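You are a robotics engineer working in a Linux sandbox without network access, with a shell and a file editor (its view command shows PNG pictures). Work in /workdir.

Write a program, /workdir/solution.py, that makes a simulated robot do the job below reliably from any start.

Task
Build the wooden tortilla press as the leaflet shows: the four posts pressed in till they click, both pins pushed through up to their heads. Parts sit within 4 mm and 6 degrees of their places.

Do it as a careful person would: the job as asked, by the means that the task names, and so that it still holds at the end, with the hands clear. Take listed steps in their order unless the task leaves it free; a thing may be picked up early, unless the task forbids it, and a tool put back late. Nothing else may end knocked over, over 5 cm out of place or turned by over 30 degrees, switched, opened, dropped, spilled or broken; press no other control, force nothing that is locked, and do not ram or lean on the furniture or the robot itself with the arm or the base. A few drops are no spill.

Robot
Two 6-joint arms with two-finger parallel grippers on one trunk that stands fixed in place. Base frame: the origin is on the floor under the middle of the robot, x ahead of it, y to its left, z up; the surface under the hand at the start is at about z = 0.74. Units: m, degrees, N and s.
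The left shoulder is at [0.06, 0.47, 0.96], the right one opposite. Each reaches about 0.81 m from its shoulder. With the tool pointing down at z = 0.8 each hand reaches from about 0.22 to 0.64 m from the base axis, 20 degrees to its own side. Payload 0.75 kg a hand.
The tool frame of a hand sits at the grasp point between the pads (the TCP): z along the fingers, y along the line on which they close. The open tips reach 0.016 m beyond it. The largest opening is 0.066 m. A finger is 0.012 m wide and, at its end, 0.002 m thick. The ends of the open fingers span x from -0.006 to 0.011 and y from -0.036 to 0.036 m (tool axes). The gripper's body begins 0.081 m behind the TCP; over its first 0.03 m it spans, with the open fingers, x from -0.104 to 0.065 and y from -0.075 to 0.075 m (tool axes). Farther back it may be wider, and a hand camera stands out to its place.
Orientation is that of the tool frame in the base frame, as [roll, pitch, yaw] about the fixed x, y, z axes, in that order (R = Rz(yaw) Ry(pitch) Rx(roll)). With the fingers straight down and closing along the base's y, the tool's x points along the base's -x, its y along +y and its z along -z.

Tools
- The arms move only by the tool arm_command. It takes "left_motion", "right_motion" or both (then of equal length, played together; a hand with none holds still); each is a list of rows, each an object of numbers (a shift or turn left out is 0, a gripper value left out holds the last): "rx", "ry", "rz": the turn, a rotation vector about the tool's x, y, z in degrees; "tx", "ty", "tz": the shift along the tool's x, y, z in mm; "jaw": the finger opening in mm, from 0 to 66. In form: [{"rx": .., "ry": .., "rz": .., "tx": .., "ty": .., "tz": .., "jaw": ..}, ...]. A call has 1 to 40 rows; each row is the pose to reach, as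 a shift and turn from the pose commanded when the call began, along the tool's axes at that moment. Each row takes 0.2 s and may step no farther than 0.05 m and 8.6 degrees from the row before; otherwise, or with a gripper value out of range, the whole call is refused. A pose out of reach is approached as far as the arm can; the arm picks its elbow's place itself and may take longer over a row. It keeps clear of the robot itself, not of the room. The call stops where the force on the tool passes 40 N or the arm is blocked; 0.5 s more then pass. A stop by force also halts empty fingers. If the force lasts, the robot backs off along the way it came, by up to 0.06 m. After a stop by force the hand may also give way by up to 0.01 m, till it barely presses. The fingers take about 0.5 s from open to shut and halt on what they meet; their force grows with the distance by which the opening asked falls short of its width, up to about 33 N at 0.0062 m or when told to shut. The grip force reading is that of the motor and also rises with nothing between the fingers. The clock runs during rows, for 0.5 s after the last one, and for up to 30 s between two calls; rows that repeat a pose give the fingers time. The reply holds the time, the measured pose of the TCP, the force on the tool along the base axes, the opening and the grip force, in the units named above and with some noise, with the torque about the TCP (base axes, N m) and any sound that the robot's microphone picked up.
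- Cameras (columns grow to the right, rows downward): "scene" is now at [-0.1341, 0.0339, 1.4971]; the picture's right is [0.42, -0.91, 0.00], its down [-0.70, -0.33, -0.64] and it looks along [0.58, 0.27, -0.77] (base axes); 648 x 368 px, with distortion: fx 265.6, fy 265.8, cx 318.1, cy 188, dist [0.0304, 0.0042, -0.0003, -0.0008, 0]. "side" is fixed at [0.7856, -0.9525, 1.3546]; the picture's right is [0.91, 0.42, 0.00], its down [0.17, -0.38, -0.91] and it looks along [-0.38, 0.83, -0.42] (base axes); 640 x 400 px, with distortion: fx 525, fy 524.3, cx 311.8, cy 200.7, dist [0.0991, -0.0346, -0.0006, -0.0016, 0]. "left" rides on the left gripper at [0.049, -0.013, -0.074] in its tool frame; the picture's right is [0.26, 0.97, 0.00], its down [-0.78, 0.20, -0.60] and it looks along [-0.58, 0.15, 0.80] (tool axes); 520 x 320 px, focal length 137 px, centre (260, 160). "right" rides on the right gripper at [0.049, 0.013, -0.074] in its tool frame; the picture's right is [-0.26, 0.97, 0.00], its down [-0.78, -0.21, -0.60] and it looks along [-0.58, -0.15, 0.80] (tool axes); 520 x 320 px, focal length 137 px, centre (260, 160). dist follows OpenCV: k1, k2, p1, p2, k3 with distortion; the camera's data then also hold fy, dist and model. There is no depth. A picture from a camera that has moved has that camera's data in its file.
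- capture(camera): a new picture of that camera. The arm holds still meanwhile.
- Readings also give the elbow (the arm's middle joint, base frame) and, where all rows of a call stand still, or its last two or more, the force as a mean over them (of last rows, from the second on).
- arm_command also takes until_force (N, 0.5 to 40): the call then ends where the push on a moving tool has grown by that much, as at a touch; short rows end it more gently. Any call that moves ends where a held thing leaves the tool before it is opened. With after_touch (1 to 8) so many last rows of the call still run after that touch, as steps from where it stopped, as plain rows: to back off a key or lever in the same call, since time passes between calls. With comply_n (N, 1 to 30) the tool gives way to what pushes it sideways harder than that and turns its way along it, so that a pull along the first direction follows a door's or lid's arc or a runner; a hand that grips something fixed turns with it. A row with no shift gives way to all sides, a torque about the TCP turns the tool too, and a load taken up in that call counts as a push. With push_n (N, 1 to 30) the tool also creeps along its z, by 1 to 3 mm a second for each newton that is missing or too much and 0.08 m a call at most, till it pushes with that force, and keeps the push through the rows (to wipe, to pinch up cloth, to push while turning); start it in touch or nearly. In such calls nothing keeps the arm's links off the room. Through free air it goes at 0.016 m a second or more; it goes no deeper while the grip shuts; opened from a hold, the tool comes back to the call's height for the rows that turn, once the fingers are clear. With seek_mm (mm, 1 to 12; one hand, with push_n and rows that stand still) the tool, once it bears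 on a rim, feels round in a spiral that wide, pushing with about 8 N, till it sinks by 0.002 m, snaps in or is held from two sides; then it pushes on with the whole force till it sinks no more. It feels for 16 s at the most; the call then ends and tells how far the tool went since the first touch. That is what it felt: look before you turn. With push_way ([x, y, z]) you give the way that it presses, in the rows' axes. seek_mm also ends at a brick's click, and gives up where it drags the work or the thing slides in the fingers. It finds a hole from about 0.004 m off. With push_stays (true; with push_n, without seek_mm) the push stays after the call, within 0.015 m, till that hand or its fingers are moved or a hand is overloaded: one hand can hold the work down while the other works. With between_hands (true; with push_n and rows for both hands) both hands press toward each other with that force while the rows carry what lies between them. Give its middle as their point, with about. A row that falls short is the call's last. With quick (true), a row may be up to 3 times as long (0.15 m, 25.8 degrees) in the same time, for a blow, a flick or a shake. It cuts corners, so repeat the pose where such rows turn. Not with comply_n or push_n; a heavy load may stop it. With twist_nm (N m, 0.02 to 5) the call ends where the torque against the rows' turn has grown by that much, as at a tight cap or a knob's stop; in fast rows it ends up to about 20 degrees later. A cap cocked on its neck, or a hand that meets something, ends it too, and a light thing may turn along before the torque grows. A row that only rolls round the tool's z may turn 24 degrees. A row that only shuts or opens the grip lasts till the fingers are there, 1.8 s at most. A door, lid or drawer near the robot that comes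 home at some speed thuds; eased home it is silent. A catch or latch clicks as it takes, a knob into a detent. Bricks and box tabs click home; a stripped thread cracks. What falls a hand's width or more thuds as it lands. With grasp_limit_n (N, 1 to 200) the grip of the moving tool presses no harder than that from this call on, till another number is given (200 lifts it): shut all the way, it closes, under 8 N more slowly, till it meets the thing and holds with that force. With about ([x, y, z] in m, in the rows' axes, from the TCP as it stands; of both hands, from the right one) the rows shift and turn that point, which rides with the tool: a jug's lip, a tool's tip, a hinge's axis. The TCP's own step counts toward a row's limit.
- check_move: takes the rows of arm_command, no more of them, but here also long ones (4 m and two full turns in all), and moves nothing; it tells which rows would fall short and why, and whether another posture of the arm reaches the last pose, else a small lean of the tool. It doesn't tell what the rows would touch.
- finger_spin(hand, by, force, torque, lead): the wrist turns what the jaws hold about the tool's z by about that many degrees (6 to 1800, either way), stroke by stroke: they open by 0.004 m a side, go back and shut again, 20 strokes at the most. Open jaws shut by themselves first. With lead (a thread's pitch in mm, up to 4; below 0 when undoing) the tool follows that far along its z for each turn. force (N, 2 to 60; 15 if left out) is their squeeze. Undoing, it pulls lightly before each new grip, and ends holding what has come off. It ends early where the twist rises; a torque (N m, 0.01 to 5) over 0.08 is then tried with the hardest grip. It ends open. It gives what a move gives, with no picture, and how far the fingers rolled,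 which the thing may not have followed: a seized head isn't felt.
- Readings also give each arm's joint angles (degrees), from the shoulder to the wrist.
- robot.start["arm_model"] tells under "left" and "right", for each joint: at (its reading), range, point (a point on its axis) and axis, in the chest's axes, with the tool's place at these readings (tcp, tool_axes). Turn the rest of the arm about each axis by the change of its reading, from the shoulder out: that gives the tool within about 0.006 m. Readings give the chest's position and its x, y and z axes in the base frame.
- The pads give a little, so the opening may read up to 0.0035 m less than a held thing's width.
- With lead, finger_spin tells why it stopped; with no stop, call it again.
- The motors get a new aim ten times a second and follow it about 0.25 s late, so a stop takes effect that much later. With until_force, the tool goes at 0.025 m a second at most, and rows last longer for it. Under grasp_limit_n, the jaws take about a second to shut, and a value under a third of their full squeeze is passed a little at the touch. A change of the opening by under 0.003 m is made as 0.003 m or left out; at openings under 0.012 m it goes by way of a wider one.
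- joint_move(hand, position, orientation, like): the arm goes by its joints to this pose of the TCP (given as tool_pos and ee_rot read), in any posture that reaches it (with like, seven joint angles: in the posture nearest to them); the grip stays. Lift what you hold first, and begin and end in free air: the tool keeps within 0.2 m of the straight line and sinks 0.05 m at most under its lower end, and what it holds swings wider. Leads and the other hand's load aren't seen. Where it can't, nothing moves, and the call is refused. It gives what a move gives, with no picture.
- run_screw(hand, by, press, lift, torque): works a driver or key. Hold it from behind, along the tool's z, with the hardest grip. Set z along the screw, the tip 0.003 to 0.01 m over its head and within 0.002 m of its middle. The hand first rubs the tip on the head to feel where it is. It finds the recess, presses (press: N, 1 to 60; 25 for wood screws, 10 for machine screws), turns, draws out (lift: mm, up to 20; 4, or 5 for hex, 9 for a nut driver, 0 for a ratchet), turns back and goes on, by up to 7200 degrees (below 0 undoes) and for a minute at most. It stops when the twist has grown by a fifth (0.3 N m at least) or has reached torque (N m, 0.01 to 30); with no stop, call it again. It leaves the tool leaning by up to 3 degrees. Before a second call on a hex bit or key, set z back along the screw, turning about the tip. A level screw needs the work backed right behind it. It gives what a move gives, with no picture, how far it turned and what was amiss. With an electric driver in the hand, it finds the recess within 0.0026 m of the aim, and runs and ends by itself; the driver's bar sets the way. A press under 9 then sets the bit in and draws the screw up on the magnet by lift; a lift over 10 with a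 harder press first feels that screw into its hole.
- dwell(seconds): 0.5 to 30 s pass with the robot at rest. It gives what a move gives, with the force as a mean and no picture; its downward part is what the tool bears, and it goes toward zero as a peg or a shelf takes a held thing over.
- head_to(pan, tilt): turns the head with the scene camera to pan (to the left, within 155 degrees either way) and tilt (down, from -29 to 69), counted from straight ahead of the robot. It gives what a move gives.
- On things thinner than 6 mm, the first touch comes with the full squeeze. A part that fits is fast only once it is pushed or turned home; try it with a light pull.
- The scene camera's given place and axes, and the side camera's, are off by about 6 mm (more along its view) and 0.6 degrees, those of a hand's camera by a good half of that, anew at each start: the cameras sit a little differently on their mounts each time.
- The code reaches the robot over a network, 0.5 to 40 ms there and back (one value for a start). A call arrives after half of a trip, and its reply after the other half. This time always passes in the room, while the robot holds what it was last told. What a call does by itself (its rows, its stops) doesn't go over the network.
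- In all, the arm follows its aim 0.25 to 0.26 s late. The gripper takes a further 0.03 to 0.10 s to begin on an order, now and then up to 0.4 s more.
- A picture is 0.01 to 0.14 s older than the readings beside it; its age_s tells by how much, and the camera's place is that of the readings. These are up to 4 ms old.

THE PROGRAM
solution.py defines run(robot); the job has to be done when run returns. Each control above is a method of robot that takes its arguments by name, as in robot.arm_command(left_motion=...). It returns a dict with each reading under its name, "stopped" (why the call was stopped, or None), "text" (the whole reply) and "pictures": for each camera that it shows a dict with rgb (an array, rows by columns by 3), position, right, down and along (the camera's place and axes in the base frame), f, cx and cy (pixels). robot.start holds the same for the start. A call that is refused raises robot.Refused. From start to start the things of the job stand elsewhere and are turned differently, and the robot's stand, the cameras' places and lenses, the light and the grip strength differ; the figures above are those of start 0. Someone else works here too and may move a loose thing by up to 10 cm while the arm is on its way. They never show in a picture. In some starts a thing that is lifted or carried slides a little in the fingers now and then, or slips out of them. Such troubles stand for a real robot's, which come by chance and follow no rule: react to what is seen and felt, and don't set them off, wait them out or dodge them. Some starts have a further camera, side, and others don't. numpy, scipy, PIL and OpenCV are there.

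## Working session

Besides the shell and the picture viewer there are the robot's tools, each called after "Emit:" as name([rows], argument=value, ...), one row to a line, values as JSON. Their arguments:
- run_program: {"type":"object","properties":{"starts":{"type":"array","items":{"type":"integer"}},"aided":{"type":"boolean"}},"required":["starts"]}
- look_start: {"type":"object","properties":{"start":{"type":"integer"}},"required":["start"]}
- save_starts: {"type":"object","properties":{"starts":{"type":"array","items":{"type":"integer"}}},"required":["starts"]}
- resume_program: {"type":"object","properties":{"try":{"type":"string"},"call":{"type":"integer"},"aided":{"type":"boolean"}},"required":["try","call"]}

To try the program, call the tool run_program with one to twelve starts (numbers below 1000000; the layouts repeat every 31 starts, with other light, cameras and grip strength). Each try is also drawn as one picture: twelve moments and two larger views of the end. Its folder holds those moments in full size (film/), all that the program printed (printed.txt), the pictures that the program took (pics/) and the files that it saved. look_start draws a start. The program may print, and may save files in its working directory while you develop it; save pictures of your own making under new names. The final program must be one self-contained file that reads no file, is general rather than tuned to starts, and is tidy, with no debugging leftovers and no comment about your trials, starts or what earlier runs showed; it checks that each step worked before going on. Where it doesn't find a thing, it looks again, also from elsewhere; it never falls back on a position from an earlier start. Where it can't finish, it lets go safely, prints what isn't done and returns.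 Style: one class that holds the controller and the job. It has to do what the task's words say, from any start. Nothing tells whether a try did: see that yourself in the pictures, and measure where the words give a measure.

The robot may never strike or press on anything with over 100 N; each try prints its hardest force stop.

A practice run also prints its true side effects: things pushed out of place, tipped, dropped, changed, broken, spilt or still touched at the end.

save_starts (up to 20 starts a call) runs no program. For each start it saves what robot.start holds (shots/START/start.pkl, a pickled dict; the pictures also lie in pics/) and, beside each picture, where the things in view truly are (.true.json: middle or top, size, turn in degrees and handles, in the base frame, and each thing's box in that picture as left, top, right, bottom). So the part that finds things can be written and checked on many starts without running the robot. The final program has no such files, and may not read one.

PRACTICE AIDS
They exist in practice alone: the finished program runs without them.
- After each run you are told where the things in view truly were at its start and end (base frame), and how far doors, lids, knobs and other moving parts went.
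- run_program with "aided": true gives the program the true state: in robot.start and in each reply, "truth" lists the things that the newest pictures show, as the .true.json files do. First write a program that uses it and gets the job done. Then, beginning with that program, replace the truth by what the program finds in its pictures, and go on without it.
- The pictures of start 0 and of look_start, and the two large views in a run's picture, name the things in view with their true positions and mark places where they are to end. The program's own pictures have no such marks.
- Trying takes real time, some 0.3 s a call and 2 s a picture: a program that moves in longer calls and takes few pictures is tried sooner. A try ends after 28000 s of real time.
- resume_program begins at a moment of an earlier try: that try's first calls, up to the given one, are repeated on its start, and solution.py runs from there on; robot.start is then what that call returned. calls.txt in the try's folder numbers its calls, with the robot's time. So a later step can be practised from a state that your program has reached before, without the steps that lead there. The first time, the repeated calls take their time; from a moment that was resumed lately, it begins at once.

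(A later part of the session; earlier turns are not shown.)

```bash
cd /workdir && cat src/c_vision.py src/cc_detect.py
```

```text
# ---------------------------------------------------------------- pictures

SHADES = np.array([[0.6], [0.15]])  # how bright an upright face is beside a level one: in the light, and away from it


def stated_pose(picture):
    pose = shift(picture["position"])
    pose[:3, :3] = Rotation.from_matrix(np.c_[picture["right"], picture["down"], picture["along"]]).as_matrix()
    return pose


def project(picture, points):
    """Pixels of points that are given in the camera's frame."""
    x, y = points[..., 0] / points[..., 2], points[..., 1] / points[..., 2]
    if "dist" in picture:
        k1, k2, p1, p2, k3 = picture["dist"]
        r = np.minimum(x * x + y * y, 3)
        grow = 1 + r * (k1 + r * (k2 + r * k3))
        x, y = x * grow + 2 * p1 * x * y + p2 * (r + 2 * x * x), y * grow + p1 * (r + 2 * y * y) + 2 * p2 * x * y
    return np.stack([picture["f"] * x + picture["cx"], picture.get("fy", picture["f"]) * y + picture["cy"]], -1) - 0.5


def in_frame(picture, pixels, border=3):
    return ((pixels > border) & (pixels < np.array(picture["rgb"].shape[1::-1]) - 1 - border)).all(-1)


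def cast(scene, eye, rays):
    """What each ray meets first among the scene's (model, pose) pairs and the table."""
    count = len(rays)
    hit = Record(depth=np.where(rays[:, 2] < -1e-3, (TABLE - eye[2]) / np.minimum(rays[:, 2], -1e-3), 9.0) + 0.006,
                 thing=np.full(count, -1), solid=np.zeros(count, int), normal=np.tile(Z, (count, 1)),
                 colour=np.tile(np.array(COLOURS["table"], float), (count, 1)))
    for k, (model, pose) in enumerate(scene):
        origin, ways = (eye - pose[:3, 3]) @ pose[:3, :3], rays @ pose[:3, :3]
        middle = model.middle - origin
        index = np.flatnonzero(middle @ middle - np.maximum(ways @ middle, 0) ** 2 < model.radius ** 2)
        for first in range(0, len(index), 2000):
            near = index[first:first + 2000]
            slope = (ways[near] @ model.planes[..., :3].reshape(-1, 3).T).reshape(len(near), *model.planes.shape[:2])
            slope[np.abs(slope) < 1e-9] = 1e-9
            reach = -(model.planes[..., :3] @ origin + model.planes[..., 3]) / slope
            entries = np.where(slope < 0, reach, -9)
            face, entry = entries.argmax(2), entries.max(2)
            entry[(entry > np.where(slope > 0, reach, 9).min(2)) | (entry < 0)] = 99
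            rows = np.flatnonzero(entry.min(1) < hit.depth[near])
            solid, near = entry[rows].argmin(1), near[rows]
            hit.depth[near], hit.thing[near], hit.solid[near] = entry[rows, solid], k, solid
            hit.normal[near] = model.planes[solid, face[rows, solid], :3] @ pose[:3, :3].T
            hit.colour[near] = model.colours[solid]
    return hit


def features(colours):
    """Brightness and two hues, scaled so that a change of light moves them little."""
    level = colours.sum(-1) / 3 + 15
    return np.stack([0.35 * np.log(level), (colours[..., 0] - colours[..., 1]) / level,
                     (colours[..., 1] - colours[..., 2]) / level], -1)


def shine_shifts(model, index, sight, pull):
    """Of a steel shaft only the shine has edges. Gives how far inside they tend to lie, in pixels, for either flank."""
    steel = (model.colours == COLOURS["steel"]).all(1)
    radial = model.edges[index, :3] * [1, 0, 1]
    flanks = np.cross(radial, sight)[:, 1:2] * [1, -1] > 0
    shifts = -0.4 * (pull * radial).sum(1) * steel[model.owner[index]]
    return (shifts[:, None] * flanks)[:, :2 * steel.any()]


def outline(picture, camera, scene, k, gap=2.0):
    """Samples of the edges of the scene's k-th thing that should show, about gap pixels apart."""
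    model, pose = scene[k]
    edges, relative = model.edges, inverse(camera) @ pose
    sight = edges[:, :3] - inverse(relative)[:3, 3]
    front = [(sight * edges[:, i:i + 3]).sum(1) < 0 for i in (6, 9)]
    sharp = (edges[:, 6:9] * edges[:, 9:12]).sum(1) < 0.6
    points = apply(relative, edges[:, :3])
    index = np.flatnonzero(((front[0] != front[1]) | (front[0] & sharp)) & (points[:, 2] > 0.01))
    points = points[index]
    pixels = project(picture, points)
    steps = project(picture, points + edges[index, 3:6] @ relative[:3, :3].T * edges[index, 12:]) - pixels
    run = np.cumsum(np.minimum(norm(steps, axis=1), gap)) // gap
    keep = in_frame(picture, pixels) & (np.diff(run, prepend=0) > 0)
    index, points, pixels, steps = index[keep], points[keep], pixels[keep], unit(steps[keep])
    normals = np.c_[-steps[:, 1], steps[:, 0]]
    distance, aside = norm(points, axis=1), np.c_[normals, np.zeros(len(index))] * 0.8 / picture["f"]
    rays = unit(np.vstack([points / points[:, 2:] + way * aside for way in (-1, 1)])) @ camera[:3, :3].T
    hit = Record(**{name: value.reshape(2, len(index), *value.shape[1:])
                    for name, value in vars(cast(scene, camera[:3, 3], rays)).items()})
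    slack = 0.002 + 3 * distance / picture["f"]
    own = (hit.thing == k) & (hit.solid == model.owner[index]) & (np.abs(hit.depth - distance) < 2 * slack)
    differs = (hit.colour[0] != hit.colour[1]).any(1) | (model.creases & (hit.normal.prod(0).sum(1) < 0.7))
    good = own.any(0) & differs & (own | (hit.depth > distance - 0.6 * slack)).all(0)
    lit = hit.colour[:, :, None] * (SHADES + (1 - SHADES) * np.clip(hit.normal[..., 2:, None], 0, 1))
    pull = picture["f"] / points[:, 2:] * np.c_[normals, -(normals * points[:, :2]).sum(1) / points[:, 2]]
    pull = pull @ relative[:3, :3]
    shine = shine_shifts(model, index, sight[index], pull)
    pixels = pixels + normals * shine.sum(1, keepdims=True)
    return Record(pixels=pixels[good], normals=normals[good], sides=lit[:, good], shine=shine[good],
                  jacobian=np.c_[pull, np.cross(edges[index, :3], pull)][good])


def responses(picture, edges, reach):
    """For places on each edge's normal, half a pixel apart: how much they look like that edge, the same by the plain
    step in colour, which peaks right on the edge, and the colours there."""
    offsets = np.arange(-reach - 1, reach + 1.01, 0.5)
    image = picture.setdefault("float", picture["rgb"].astype(np.float32))
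    colours = 0
    for aside in (-1, 0, 1):
        centres = edges.pixels + aside * edges.normals[:, ::-1] * [1, -1]
        grid = (centres[:, None] + edges.normals[:, None] * offsets[:, None]).astype(np.float32)
        colours = colours + cv2.remap(image, grid, None, cv2.INTER_LINEAR, borderMode=cv2.BORDER_REPLICATE) / 3
    seen = features(colours)
    step, likeness = seen[:, 4:] - seen[:, :-4], 0
    for expected in np.swapaxes(features(edges.sides[1]) - features(edges.sides[0]), 0, 1):
        scale = np.c_[np.full(len(expected), 0.2), np.repeat(0.1 + 0.22 * norm(expected[:, 1:], axis=1)[:, None], 2, 1)]
        actual, wanted = step / scale[:, None], (expected / scale)[:, None]
        part = np.clip((actual * wanted).sum(2) / ((wanted ** 2).sum(2) + 1e-6), 0.5, 1.4)
        likeness = np.maximum(likeness, np.exp(-0.5 * ((actual - part[..., None] * wanted) ** 2).sum(2)))
    return offsets[2:-2], norm(step, axis=2) * likeness, norm(colours[:, 4:] - colours[:, :-4], axis=2) * likeness, colours


def match(picture, edges, reach):
    """The offset in pixels and the strength of the best edge near each sample."""
    offsets, response, steep, colours = responses(picture, edges, reach)
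    rows = np.arange(len(response))
    peak = (steep >= np.roll(steep, 1, 1)) & (steep > np.roll(steep, -1, 1))
    peak[:, [0, -1]] = False
    best = (np.sqrt(response) * peak * np.exp(-0.5 * (offsets / reach) ** 2)).argmax(1)
    slope = np.einsum("nsc,nc->ns", colours[:, 3:-1] - colours[:, 1:-3], colours[rows, best + 4] - colours[rows, best])
    window = np.clip(best[:, None] + np.arange(-3, 4), 0, len(offsets) - 1)
    weight = np.maximum(slope[rows[:, None], window], 0)
    weight = np.maximum(weight - 0.3 * weight.max(1, keepdims=True), 0) + 1e-9
    return (weight * offsets[window]).sum(1) / weight.sum(1), response[rows, best] * peak[rows, best]


def root(covariance):
    values, vectors = np.linalg.eigh(covariance)
    return vectors * np.sqrt(np.maximum(values, 1e-14))


def search(picture, edges, factor):
    """The twist that lays the samples best on edges, by a random search that narrows. The factor is the root of the
    twist's covariance."""
    thin = slice(None, None, len(edges.pixels) // 200 + 1)
    edges = Record(pixels=edges.pixels[thin], normals=edges.normals[thin], sides=edges.sides[:, thin],
                   jacobian=edges.jacobian[thin])
    moves = (edges.jacobian @ factor).astype(np.float32)
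    scatter = np.percentile(norm(moves, axis=1), 80)
    if scatter < 0.7:
        return np.zeros(len(factor))
    reach = int(np.clip(3.5 * scatter, 4, 40))
    response = np.minimum(responses(picture, edges, reach)[1], 0.15).astype(np.float32)
    response[:, [0, -1]] = 0
    random = np.random.default_rng(0)
    trials = random.normal(size=(int(np.clip(400 * scatter, 400, 4000)), len(factor)))
    first = np.arange(len(moves)) * response.shape[1]
    for blur, scale in ((0.6, 0.5), (0.45, 0.3), (0.3, 0.15), (0.15, 0.08), (0, 0)):
        soft = cv2.GaussianBlur(response, (0, 1), max(1.0, blur * min(scatter, 12))).ravel()
        places = np.clip(2 * (trials.astype(np.float32) @ moves.T + reach) + 0.5, 0, 4 * reach).astype(int)
        score = soft[first + places].sum(1) - 0.03 * (trials ** 2).sum(1)
        best = np.vstack([trials[np.argsort(-score)[:19]], np.zeros(len(factor))])
        trials = np.vstack([best, np.repeat(best, 40, 0)
                            + scale * random.normal(size=(800, len(factor))) * random.random((800, 1))])
    return factor @ best[0]


def fit(picture, camera, scene, k, covariance, fewest=10):
    """Fits the scene's k-th thing to the picture. Gives the twist of the thing, its information matrix and how
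    many of its edges were met; None where too little of it shows. The shifts of a shine are fitted along."""
    model, pose = scene[k]

    def sample(twist):
        edges = outline(picture, camera, scene[:k] + [(model, pose @ from_twist(twist[:6]))] + scene[k + 1:], k)
        if len(twist) > 6:
            edges.pixels += edges.normals * (edges.shine @ twist[6:])[:, None]
        edges.jacobian = np.c_[edges.jacobian, edges.shine]
        return edges

    edges = sample(np.zeros(6))
    if len(edges.pixels) < fewest:
        return None
    extra = np.eye(edges.shine.shape[1])
    factor = block_diag(root(covariance), extra)
    twist = search(picture, edges, factor)
    for reach in (3, 2, 1.5) if twist.any() else (2,):
        edges = sample(twist) if twist.any() else edges
        if len(edges.pixels) < fewest:
            return None
        offsets, strength = match(picture, edges, reach)
        trust, start = np.clip(strength / 0.15, 0, 1) ** 2 * (strength > 0.025), twist
        for _ in range(6):
            misses = offsets - edges.jacobian @ (twist - start)
            weight = trust / (1 + (misses / (0.3 * reach)) ** 2) ** 2 / 0.6 ** 2
            information = edges.jacobian.T @ (edges.jacobian * weight[:, None])
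            evidence = edges.jacobian.T @ (weight * offsets) + information @ start
            twist = factor @ np.linalg.solve(factor.T @ information @ factor + np.eye(len(twist)), factor.T @ evidence)
    slack = np.clip(0.4 * MM * norm(edges.jacobian[:, :3], axis=1), 0.8, 1.3)
    met = np.clip((strength - 0.015) / 0.05, 0, 1) * (np.abs(offsets - edges.jacobian @ (twist - start)) < slack)
    plain = np.clip(norm(features(edges.sides[1, :, 0]) - features(edges.sides[0, :, 0]), axis=1) / 0.4, 0.25, 1)
    lost = information[:6, 6:] @ np.linalg.inv(information[6:, 6:] + extra) @ information[6:, :6]
    return Record(relative=inverse(camera) @ pose @ from_twist(twist[:6]), twist=twist[:6],
                  information=information[:6, :6] - lost, slope=(evidence - information @ twist)[:6], count=len(met),
                  share=met @ plain / plain.sum())



COLOUR_CELLS = (66, 190, 110)


def within(bounds, places, margin=0.0):
    return ((places[..., :2] > bounds[0] - margin) & (places[..., :2] < bounds[1] + margin)).all(-1)


def find_table(picture, camera):
    """The lowest and highest x and y of the table: the first long, straight edges on the way out from its middle.
    Its far edge is out of reach."""
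    def edge(way, start, end, span):
        values = np.arange(start, end, 0.004)
        spots = TABLE * Z + values[:, None, None] * way + np.linspace(*span, 80)[:, None] * np.abs(np.cross(Z, way))
        pixels = project(picture, apply(inverse(camera), spots)).astype(np.float32)
        seen = features(cv2.remap(picture["rgb"].astype(np.float32), pixels, None, cv2.INTER_LINEAR))
        steps = seen[5:] - seen[:-5]
        steps = np.percentile((steps * unit(np.median(steps, 1, keepdims=True))).sum(2), 25, axis=1)
        first = np.argmax(np.r_[steps[:-1] > 0.05, True])
        return (values[first + steps[first:first + 5].argmax()] + 0.01) * way.sum()

    return np.array([[edge(-X, -0.33, -0.14, (-0.25, 0.6)), edge(-Y, 0.15, 0.7, (0.3, 0.8))],
                     [0.86, edge(Y, 0.5, 1.05, (0.3, 0.8))]])


def pixel_rays(picture):
    """The way that each pixel looks, in the camera's frame."""
    height, width = picture["rgb"].shape[:2]
    pixels = np.stack(np.meshgrid(np.arange(width), np.arange(height)), -1).reshape(-1, 1, 2) + 0.5
    matrix = np.array([[picture["f"], 0, picture["cx"]], [0, picture.get("fy", picture["f"]), picture["cy"]], [0, 0, 1]])
    flat = cv2.undistortPoints(pixels, matrix, np.array(picture.get("dist", [0.0] * 5)))[:, 0]
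    return unit(np.c_[flat, np.ones(len(flat))])


def evened(picture, table):
    """The features of all pixels, with the light evened out by those that should show the table."""
    rgb, wanted = picture["rgb"].astype(np.float32) + 1, np.array(COLOURS["table"], np.float32)
    table = table.reshape(rgb.shape[:2])
    light = np.median(rgb[table] if table.sum() > 300 else rgb.reshape(-1, 3), 0)
    for scatter in ((0.12, 0.06, 0.06), (0.05, 0.03, 0.018)):
        miss = (features(rgb * wanted / light) - features(wanted)) / scatter
        weight = (table * np.exp(-0.5 * (miss ** 2).sum(2)))[..., None]
        sums = cv2.GaussianBlur(np.dstack([rgb * weight + light / 100, weight + 0.01]).astype(np.float32), (0, 0), 22)
        light = sums[..., :3] / sums[..., 3:]
    return features(rgb * wanted / light).reshape(-1, 3).astype(np.float32)


def colour_cells(seen):
    return np.ravel_multi_index(((seen - [0.9, -1.4, -0.3]) / 0.02).astype(int).T, COLOUR_CELLS, mode="clip")


@lru_cache(None)
def likelihood(colour, upward):
    """How likely each cell of features is on a face of this colour, in chance shade, glare and overexposure."""
    random, count = np.random.default_rng(0), 200000

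    def either(chance, usual, rare):
        return np.where(random.random((count, 1)) < chance, rare, usual)

    def normal(mean, scatter, columns=1):
        return random.normal(mean, scatter, (count, columns))

    shade = either(0.25 if upward else 0.85, normal(0.02, 0.1), normal(-0.6, 0.35))
    looks = colour * np.exp(shade * (1 + normal(1, 0.25) * [0, 0.25, 0.7]) + normal(0, 0.01 + (np.ptp(colour) / max(colour)) ** 3 / 8, 3))
    glare = either(0.3 if upward else 0.1, normal(0, 1500), normal(0, 100) ** 2) * np.exp(2 * shade)
    looks = np.minimum(np.sqrt(np.maximum(looks ** 2 + glare, 25)), normal(255, 35) * normal(1, 0.06, 3))
    mirrored = COLOURS["table"] * np.exp(shade * random.random((count, 1)))
    looks += either(0.3 if upward else 0.6, 0, np.abs(normal(0, 0.25))) * (mirrored - looks) + normal(0, 1.5, 3)
    cells = np.bincount(colour_cells(features(looks.clip(0))), minlength=np.prod(COLOUR_CELLS)).reshape(COLOUR_CELLS)
    return (gaussian_filter(cells.astype(np.float32), 0.6).ravel() / (count * 0.02 ** 3) + 0.01).astype(np.float16)


def read_view(picture, camera, scene, bounds):
    """What is left to explain in a picture: for each pixel its ray, how far off the scene lies there, its colour, and
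    how likely that colour is for the scene."""
    rays = pixel_rays(picture) @ camera[:3, :3].T
    hit = cast(scene, camera[:3, 3], rays)
    spots = camera[:3, 3] + rays * hit.depth[:, None]
    table = (hit.thing < 0) & within(bounds, spots, -0.015)
    seen, usual = evened(picture, table), np.zeros(len(rays), np.float32)
    cells, codes = colour_cells(seen), (hit.colour @ [2 ** 17, 2 ** 9, 2] + (hit.normal[:, 2] > 0.3)).astype(int)
    for code, first in zip(*np.unique(codes, return_index=True)):
        usual[codes == code] = likelihood(tuple(hit.colour[first]), code % 2)[cells[codes == code]]
    miss = seen - features(np.array(COLOURS["table"], np.float32))
    plain = miss[table & (norm(miss / [0.08, 0.06, 0.04], axis=1) < 1)]
    grain = (plain.T @ plain + 0.01 * np.eye(3)) / (len(plain) + 30)
    bare = np.exp(-0.5 * (miss @ np.linalg.inv(grain) * miss).sum(1)) / np.sqrt(np.linalg.det(2 * np.pi * grain))
    usual = np.where(hit.thing < 0, 0.3 * likelihood(COLOURS["table"], False)[cells] + bare, usual)
    odd = np.isin(hit.colour[:, 2], [COLOURS["paper"][2], COLOURS["robot"][2]]).reshape(picture["rgb"].shape[:2])
    trusted = within(bounds, spots, -0.005) > cv2.dilate(odd.astype(np.uint8), np.ones((9, 9))).ravel()
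    return Record(picture=picture, camera=camera, rays=rays, depth=hit.depth, cells=cells, usual=usual + 0.1,
                  most=np.where(trusted, 3, 0.2))


def evidence(view, model):
    """For each solid, its sides and its top, how much each pixel speaks for it. Paper may be printed on."""
    maps = {colour: [np.log(likelihood(colour, upward)[view.cells] / view.usual)
                     .clip(-1 if colour == COLOURS["paper"] else -3, view.most) for upward in (False, True)]
            for colour in set(map(tuple, model.colours))}
    return np.array([maps[tuple(colour)] for colour in model.colours], np.float32)


def rough_score(view, shape, maps, poses, thin=1):
    """How well each pose of the shape explains the picture, by points on its surface."""
    samples, relative = shape.surface, (inverse(view.camera) @ poses).astype(np.float32)
    points = apply(relative, samples.points[::thin].astype(np.float32))
    points[..., 2] = np.maximum(points[..., 2], 0.02)
    facing = -np.einsum("hnc,hnc->hn", points, samples.normals[::thin] @ np.swapaxes(relative[:, :3, :3], 1, 2))
    pixels = project(view.picture, points) + 0.5
    index = np.where(in_frame(view.picture, pixels, 0), pixels.astype(int) @ [1, view.picture["rgb"].shape[1]], -1)
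    shows = (facing > 0) & (index >= 0) & (norm(points, axis=2) < view.depth[index] + 0.005)
    upward = (poses[:, 2, :3] @ samples.normals[::thin].T > 0.3).astype(int)
    area = facing / points[..., 2] ** 3 * samples.area * thin * view.picture["f"] ** 2
    return (maps[samples.solids[::thin], upward, index] * area * shows).sum(1)


def exact_score(view, model, maps, pose):
    """How well the model explains the picture, pixel by pixel."""
    middle = apply(pose, model.middle[None])[0] - view.camera[:3, 3]
    near = np.flatnonzero(middle @ middle - np.maximum(view.rays @ middle, 0) ** 2 < model.radius ** 2)
    hit = cast([(model, pose)], view.camera[:3, 3], view.rays[near])
    shows = (hit.thing == 0) & (hit.depth < view.depth[near] + 0.005)
    return maps[hit.solid, (hit.normal[:, 2] > 0.3).astype(int), near][shows].sum()


def suggest(view, shape, maps, level, allowed, count):
    """The likeliest poses in which the shape lies about, unlike each other. The function level gives the height of
    what lies under places, and allowed tells where it may be."""
    random, eye = np.random.default_rng(0), view.camera[:3, 3]

    def lying(ways, places):
        return shift(np.c_[places[:, :2], level(places)]) @ turn(Z, places[:, 2]) @ shape.lies[ways]

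    spots = eye + view.rays * (view.depth - 0.02)[:, None]
    chance = cv2.blur(maps[0].max(0).reshape(view.picture["rgb"].shape[:2]), (3, 3)).ravel().clip(0) ** 3
    chance *= allowed(spots, shape.model.radius) * (spots[:, 2] < TABLE + 0.05 + shape.model.radius)
    if not chance.any():
        return []
    seeds = random.choice(len(chance), 5000, p=chance / chance.sum(dtype=float))
    ways, places = random.integers(len(shape.lies), size=len(seeds)), np.c_[spots[seeds, :2], random.random(len(seeds)) * 360]
    own = random.choice(shape.surface.points[shape.surface.solids == 0], len(seeds))
    own = apply(lying(ways, places), own[:, None])[:, 0]
    places[:, :2] += (eye + view.rays[seeds] * ((own[:, 2] - eye[2]) / np.minimum(view.rays[seeds, 2], -0.01))[:, None] - own)[:, :2]
    size, extents = shape.model.radius, np.ptp(apply(shape.lies, shape.model.corners), axis=1)
    extents[:, 2] = 70 * extents[:, :2].min(1) / extents[:, :2].max(1)
    for thin, keep, scale in ((4, 120, 0.4), (3, 60, 0.25), (2, 40, 0.15), (1, 25, 0.1), (1, 20, 0.05), (1, count, 0)):
        score = rough_score(view, shape, maps, lying(ways, places), thin)
        score[~allowed(places, 0)] = 0
        kept, free = [], score > 0
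        while free.any() and len(kept) < keep:
            kept.append(np.argmax(score * free))
            apart = places - places[kept[-1]]
            free &= (ways != ways[kept[-1]]) | (norm(apart[:, :2], axis=1) > size / 2) | (np.cos(np.radians(apart[:, 2])) < 0.85)
        if not kept or not scale:
            return list(lying(ways[kept], places[kept])) if kept else []
        noise = random.normal(size=(len(kept), 25, 3)) * np.linspace(0, 1, 25)[:, None] ** 2 * extents[ways[kept], None]
        noise = apply(turn(Z, places[kept, 2]), scale * noise)
        ways, places = np.repeat(ways[kept], 25), (places[kept][:, None] + noise).reshape(-1, 3)
```

```bash
cd /workdir && cat src/d_sense.py
```

```text
# ---------------------------------------------------------------- the controller and the job

# An arm's errors: joint offsets, give per N m, a part that changes from posture to posture, the shoulder's shift.
OFFSETS, GIVE, LOCAL, STAND = slice(0, 6), slice(6, 12), slice(12, 18), slice(18, 21)
LOCAL_ERROR = np.array([0.05, 0.05, 0.07, 0.12, 0.12, 0.15])
ARM_ERROR = np.r_[[1.5, 1.5, 2, 3, 3, 3], [1e-4, 0.12, 0.25, 0.8, 0.8, 1e-4], LOCAL_ERROR, [4 * MM] * 3]
GOOD_SHARE, SURE_SHARE = 0.45, 0.65
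DRAG_COST = 2.5
PATIENCE = 14
PARKED, STANDING_BY = np.array([0, -28, 95, 0, 85, 0.0]), np.array([0, -12, 95, 0, 85, 0.0])
INVENTORY = ("base", "plate", "leaflet", "board", "tall post", "tall post", "short post", "short post", "block",
             "rest", "lever", "pin", "pin")
FIXTURES = ("leaflet", "board", "rest")
LARGE = ("base", "plate") + FIXTURES


def among(body, bodies):
    return any(body is each for each in bodies)


def is_held(thing):
    return hasattr(thing.parent, "joints")


class Setback(Exception):
    """Something did not go as planned; the step is worth another try."""


class PressBuilder:
    def __init__(self, robot):
        self.robot = robot
        self.covariance = np.zeros((0, 0))
        self.bodies, self.things, self.arms, self.cameras = [], [], {}, {}
        self.lenses, self.viewpoints, self.clicks, self.job = robot.start["pictures"], [], 0, None
        self.table = np.array([[0.0, -1.0], [1.0, 1.0]])
        for side in SHOULDERS:
            self.arms[side] = Record(
                side=side, errors=np.zeros(len(ARM_ERROR)), states=self.add_states(np.diag(ARM_ERROR ** 2)),
                joints=None, aim=None, way=np.zeros(6), lag=np.array([0, -0.6, -0.3, 0, 0, 0.0]),
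                play=np.array([0.3, 0.45, 0.35, 0.12, 0.15, 0.35]),
                held=None, width=0.0, mishaps=0, stopped=False, calibrated=False)
            self.cameras[side] = self.add_body(self.arms[side], hand_camera_mount(side), spread((2, 2, 4), 0.35))
        head = Record(parent=None, pose=np.eye(4), states=None)
        self.cameras["scene"] = self.add_body(head, np.eye(4), spread((6, 6, 11), 0.6))
        for kind in INVENTORY:
            self.things.append(self.add_body(None, np.eye(4), spread(1, 1), kind=kind, shape=SHAPES[kind], found=False,
                                             sure=False, seen=False, absent=False, missed=0, tried=[], drags=0,
                                             step=None, done=False))
        self.base = self.first("base")
        self.note(robot.start)

    # ------------------------------------------------------------ the estimate

    def add_states(self, covariance):
        first = len(self.covariance)
        self.covariance = block_diag(self.covariance, covariance)
        return np.arange(first, len(self.covariance))

    def add_body(self, parent, pose, covariance, **more):
        self.bodies.append(Record(parent=parent, pose=pose, states=self.add_states(covariance), **more))
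        return self.bodies[-1]

    def other(self, arm):
        return self.arms["left" if arm.side == "right" else "right"]

    def error_basis(self, arm, joints):
        """How the joints' true angles depend on the arm's errors."""
        torques = gravity_torques(chain(arm.side, joints), arm.held.shape.mass if arm.held else 0)
        return np.c_[np.eye(6), np.diag(torques), np.eye(6), np.zeros((6, 3))]

    def arm_frames(self, arm):
        frames = chain(arm.side, arm.joints + arm.basis @ arm.errors)
        return shift(arm.errors[STAND]) @ np.array(frames)

    def pose(self, body):
        """Where an arm's tool, a camera or a thing is in the room."""
        if body is None:
            return np.eye(4)
        return self.arm_frames(body)[-1] if hasattr(body, "joints") else self.pose(body.parent) @ body.pose

    def jacobian(self, body):
        """How the body's twist depends on the filter's states."""
        result = np.zeros((6, len(self.covariance)))
        if hasattr(body, "joints"):
            frames = self.arm_frames(body)
            back = inverse(frames[-1])
            axes = np.array([adjoint(back @ joint)[:, 3:] @ axis for joint, axis in zip(frames, JOINT_AXES)])
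            result[:, body.states] = np.radians(axes.T) @ body.basis
            result[:3, body.states[STAND]] = back[:3, :3]
        elif body is not None:
            result = adjoint(inverse(body.pose)) @ self.jacobian(body.parent)
            if body.states is not None:
                result[:, body.states] += np.eye(6)
        return result

    def relative(self, body, reference):
        """The body's pose as seen from the reference, and the jacobian of its twist."""
        pose = inverse(self.pose(reference)) @ self.pose(body)
        return pose, self.jacobian(body) - adjoint(inverse(pose)) @ self.jacobian(reference)

    def doubt(self, body, reference):
        jacobian = self.relative(body, reference)[1]
        return jacobian @ self.covariance @ jacobian.T

    def measure(self, body, reference, pose, information, slope, floor):
        """Takes in a measured pose of the body as seen from the reference."""
        soften = np.linalg.inv(np.eye(6) + information @ floor)
        information, slope = soften @ information, soften @ slope
        done = np.zeros(len(self.covariance))
        for _ in range(3):
            present, jacobian = self.relative(body, reference)
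            miss = to_twist(inverse(present) @ pose) + jacobian @ done
            cross = self.covariance @ jacobian.T
            gain = cross @ np.linalg.inv(np.eye(6) + information @ jacobian @ cross)
            change = gain @ (information @ miss + slope) - done
            done += change
            for arm in self.arms.values():
                arm.errors += change[arm.states]
            for each in self.bodies:
                each.pose = each.pose @ from_twist(change[each.states])
            if norm(jacobian @ change) < 0.01:
                break
        self.covariance -= gain @ information @ cross.T
        self.covariance = (self.covariance + self.covariance.T) / 2

    def loosen(self, body, covariance):
        self.covariance[np.ix_(body.states, body.states)] += covariance

    def put(self, body, parent, pose, covariance):
        """Forgets what was known of the body and sets it anew."""
        body.parent, body.pose = parent, pose
        self.covariance[body.states] = self.covariance[:, body.states] = 0
        self.loosen(body, covariance)

    def attach(self, body, parent):
        """From now on the body moves with this parent."""
        pose, jacobian = self.relative(body, parent)
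        cross = jacobian @ self.covariance
        self.covariance[body.states], self.covariance[:, body.states] = cross, cross.T
        self.covariance[np.ix_(body.states, body.states)] = cross @ jacobian.T
        body.parent, body.pose = parent, pose

    def note(self, reply):
        """Takes in the readings of a reply."""
        self.clicks += "heard: snap" in reply["text"]
        for side, arm in self.arms.items():
            tool = shift(reply[side + "_tool_pos"])
            tool[:3, :3] = Rotation.from_euler("xyz", reply[side + "_ee_rot"], degrees=True).as_matrix()
            sense = -1 if side == "left" else 1
            coarse = np.delete(reply[side + "_joint angles"], 2) * [sense, 1, 1, sense, 1, sense]
            joints = min(postures(side, tool), key=lambda each: np.abs(each - coarse).max())
            joints = joints if np.abs(joints - coarse).max() < 1 else coarse
            if arm.joints is not None and np.abs(joints - arm.joints).max() > 0.1:
                keep = 0.9 * np.exp(-np.abs(joints - arm.joints).max() / 20)
                local = arm.states[LOCAL]
                arm.errors[LOCAL] *= keep
                self.covariance[local] *= keep
                self.covariance[:, local] *= keep
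                self.covariance[local, local] += (1 - keep ** 2) * LOCAL_ERROR ** 2
            arm.joints, arm.basis = joints, self.error_basis(arm, joints)
            arm.opening, arm.force = reply[side + "_gripper_width"], np.array(reply[side + "_wrist_force"])
        return reply

    # ------------------------------------------------------------ looking

    def middle(self, thing):
        return apply(self.pose(thing), thing.shape.model.middle[None])[0]

    def first(self, kind):
        return self.things[INVENTORY.index(kind)]

    def known(self):
        return [thing for thing in self.things if thing.found]

    def family(self, thing):
        """The thing and all that has been fitted to it."""
        return [thing] + [member for each in self.things if each.parent is thing for member in self.family(each)]

    def robot_scene(self, *without):
        scene = [(PLATFORM_MODEL, np.eye(4))]
        for arm in self.arms.values():
            frames = self.arm_frames(arm)
            fingers = [frames[-1] @ shift(0, way * arm.opening / 2, 0) for way in (1, -1)]
            if not among(arm, without):
                scene += [(LIMB_MODEL, frames[1] @ turn(Y, ELBOW_SET)), (LIMB_MODEL, frames[3]), (BODY_MODEL, frames[-1]),
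                          *zip(FINGERTIP_MODELS, fingers), *zip(KNUCKLE_MODELS, fingers)]
        return scene

    def scene(self, first, *without):
        """All that may show in a picture, beginning with the given thing, if any."""
        things = [first] * bool(first) + [thing for thing in self.known() if not among(thing, (first, *without))]
        return [(thing.shape.model, self.pose(thing)) for thing in things] + self.robot_scene(*without)

    def photograph(self, name):
        reply = self.robot.capture(camera=name)
        picture = dict(reply["pictures"][name], camera=self.cameras[name])
        self.clicks += "heard: snap" in reply["text"]
        if name not in self.arms:
            picture["camera"].parent.pose = stated_pose(picture)
        return picture

    def look(self, name, *focus):
        """Takes a picture and learns from it."""
        self.study(self.photograph(name), focus)

    def study(self, picture, focus=()):
        """Fits to the picture all things that are not in doubt. A held pin is no use to its own hand's camera."""
        camera, things = picture["camera"], self.known()
        scene = self.scene(None)
        for thing in self.things:
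            thing.seen = thing.absent = False
        sighted = [(thing, outline(picture, self.pose(camera), scene, k)) for k, thing in enumerate(things)
                   if (thing.sure or among(thing, focus)) and not (thing.kind == "pin" and thing.parent is camera.parent)]
        sighted.sort(key=lambda each: (each[0].missed > 0, -len(each[1].pixels)))
        standing = [(thing, edges) for thing, edges in sighted if not is_held(thing) and len(edges.pixels) >= 10]
        guess = self.guess_camera(picture, standing) if standing else None
        for thing, edges in sighted:
            if len(edges.pixels) >= 10 or among(thing, focus):
                self.sight(picture, thing, among(thing, focus), None if is_held(thing) else guess)
                guess = None if thing.seen and not is_held(thing) and len(edges.pixels) > 60 else guess

    def guess_camera(self, picture, sighted):
        """Where a camera of doubtful pose is, judged by all that stands in its view; None if it is known well."""
        pose, doubt = self.pose(picture["camera"]), self.doubt(picture["camera"], sighted[0][0])
        edges = Record(pixels=np.vstack([each.pixels for _, each in sighted]),
                       normals=np.vstack([each.normals for _, each in sighted]),
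                       sides=np.hstack([each.sides for _, each in sighted]),
                       jacobian=np.vstack([-each.jacobian @ adjoint(inverse(self.pose(thing)) @ pose)
                                           for thing, each in sighted]))
        if np.median(norm(edges.jacobian @ root(doubt), axis=1)) < 2.5:
            return None
        return pose @ from_twist(search(picture, edges, root(doubt)))

    def sight(self, picture, thing, in_focus, guess=None):
        """Fits one thing to the picture. A thing in focus is also sought farther off, for it may have moved."""
        camera, scene = picture["camera"], self.scene(thing)
        self.loosen(thing, spread(0.03, 0.02))
        pose, doubt = self.pose(camera), self.doubt(thing, camera)
        if guess is not None:
            lever = adjoint(inverse(scene[0][1]) @ guess)
            pose, doubt = guess, self.doubt(thing, None) + lever @ spread(3, 0.7) @ lever.T
        doubt = 2 * doubt + thing.shape.blur
        result = fit(picture, pose, scene, 0, doubt)
        if in_focus:
            freedom = self.freedom(thing)
            wider = fit(picture, pose, scene, 0, doubt + freedom)
            if wider and wider.share > GOOD_SHARE and (
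                    not result or wider.share > result.share + 0.05 + 2 / wider.count):
                self.loosen(thing, freedom)
                result = wider
        if result and result.share > GOOD_SHARE + 2 / result.count:
            self.take_in(picture, thing, result)
        elif result and result.count > 40 and result.share < 0.35:
            thing.absent, thing.missed = True, thing.missed + 1
        return result

    def take_in(self, picture, thing, result):
        """Learns from a fit. How far off a thing is shows worst, and the more so the smaller it seems."""
        ray = unit(inverse(result.relative)[:3, 3] - thing.shape.model.middle)
        depth = 0.1 * norm(result.relative[:3, 3]) ** 2 / (picture["f"] * thing.shape.model.radius)
        floor = thing.shape.blur + block_diag(np.outer(ray, ray) * depth ** 2, np.zeros((3, 3)))
        self.measure(thing, picture["camera"], result.relative, result.information, result.slope, floor)
        thing.seen, thing.missed = True, 0

    def freedom(self, thing, millimetres=7, degrees=8, otherwise=(0.3, 0.5)):
        """The covariance of a slide, between the fingers for a held thing and else level, and of what else it does."""
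        if is_held(thing):
            axes = inverse(thing.pose) @ shift(0, 0, 0.006) @ turn(X, 90)
        else:
            axes = inverse(self.pose(thing)) @ shift(self.middle(thing))
        slide = spread((millimetres, millimetres, otherwise[0]), (otherwise[1], otherwise[1], degrees))
        return adjoint(axes) @ slide @ adjoint(axes).T

    def calibrate_mount(self, picture, arm):
        """Finds how a hand's camera sits on its mount from the fingertips in its picture."""
        camera = picture["camera"]
        for model, way in zip(FINGERTIP_MODELS, (1, -1)):
            finger = Record(parent=arm, pose=shift(0, way * arm.opening / 2, 0), states=None)
            scene = [(model, self.pose(finger))] + [each for each in self.robot_scene() if each[0] is not model]
            result = fit(picture, self.pose(camera), scene, 0, 2 * self.doubt(finger, camera))
            if result and result.share > 0.7:
                self.measure(finger, camera, result.relative, result.information, result.slope, spread(0.15, 0.7))
```

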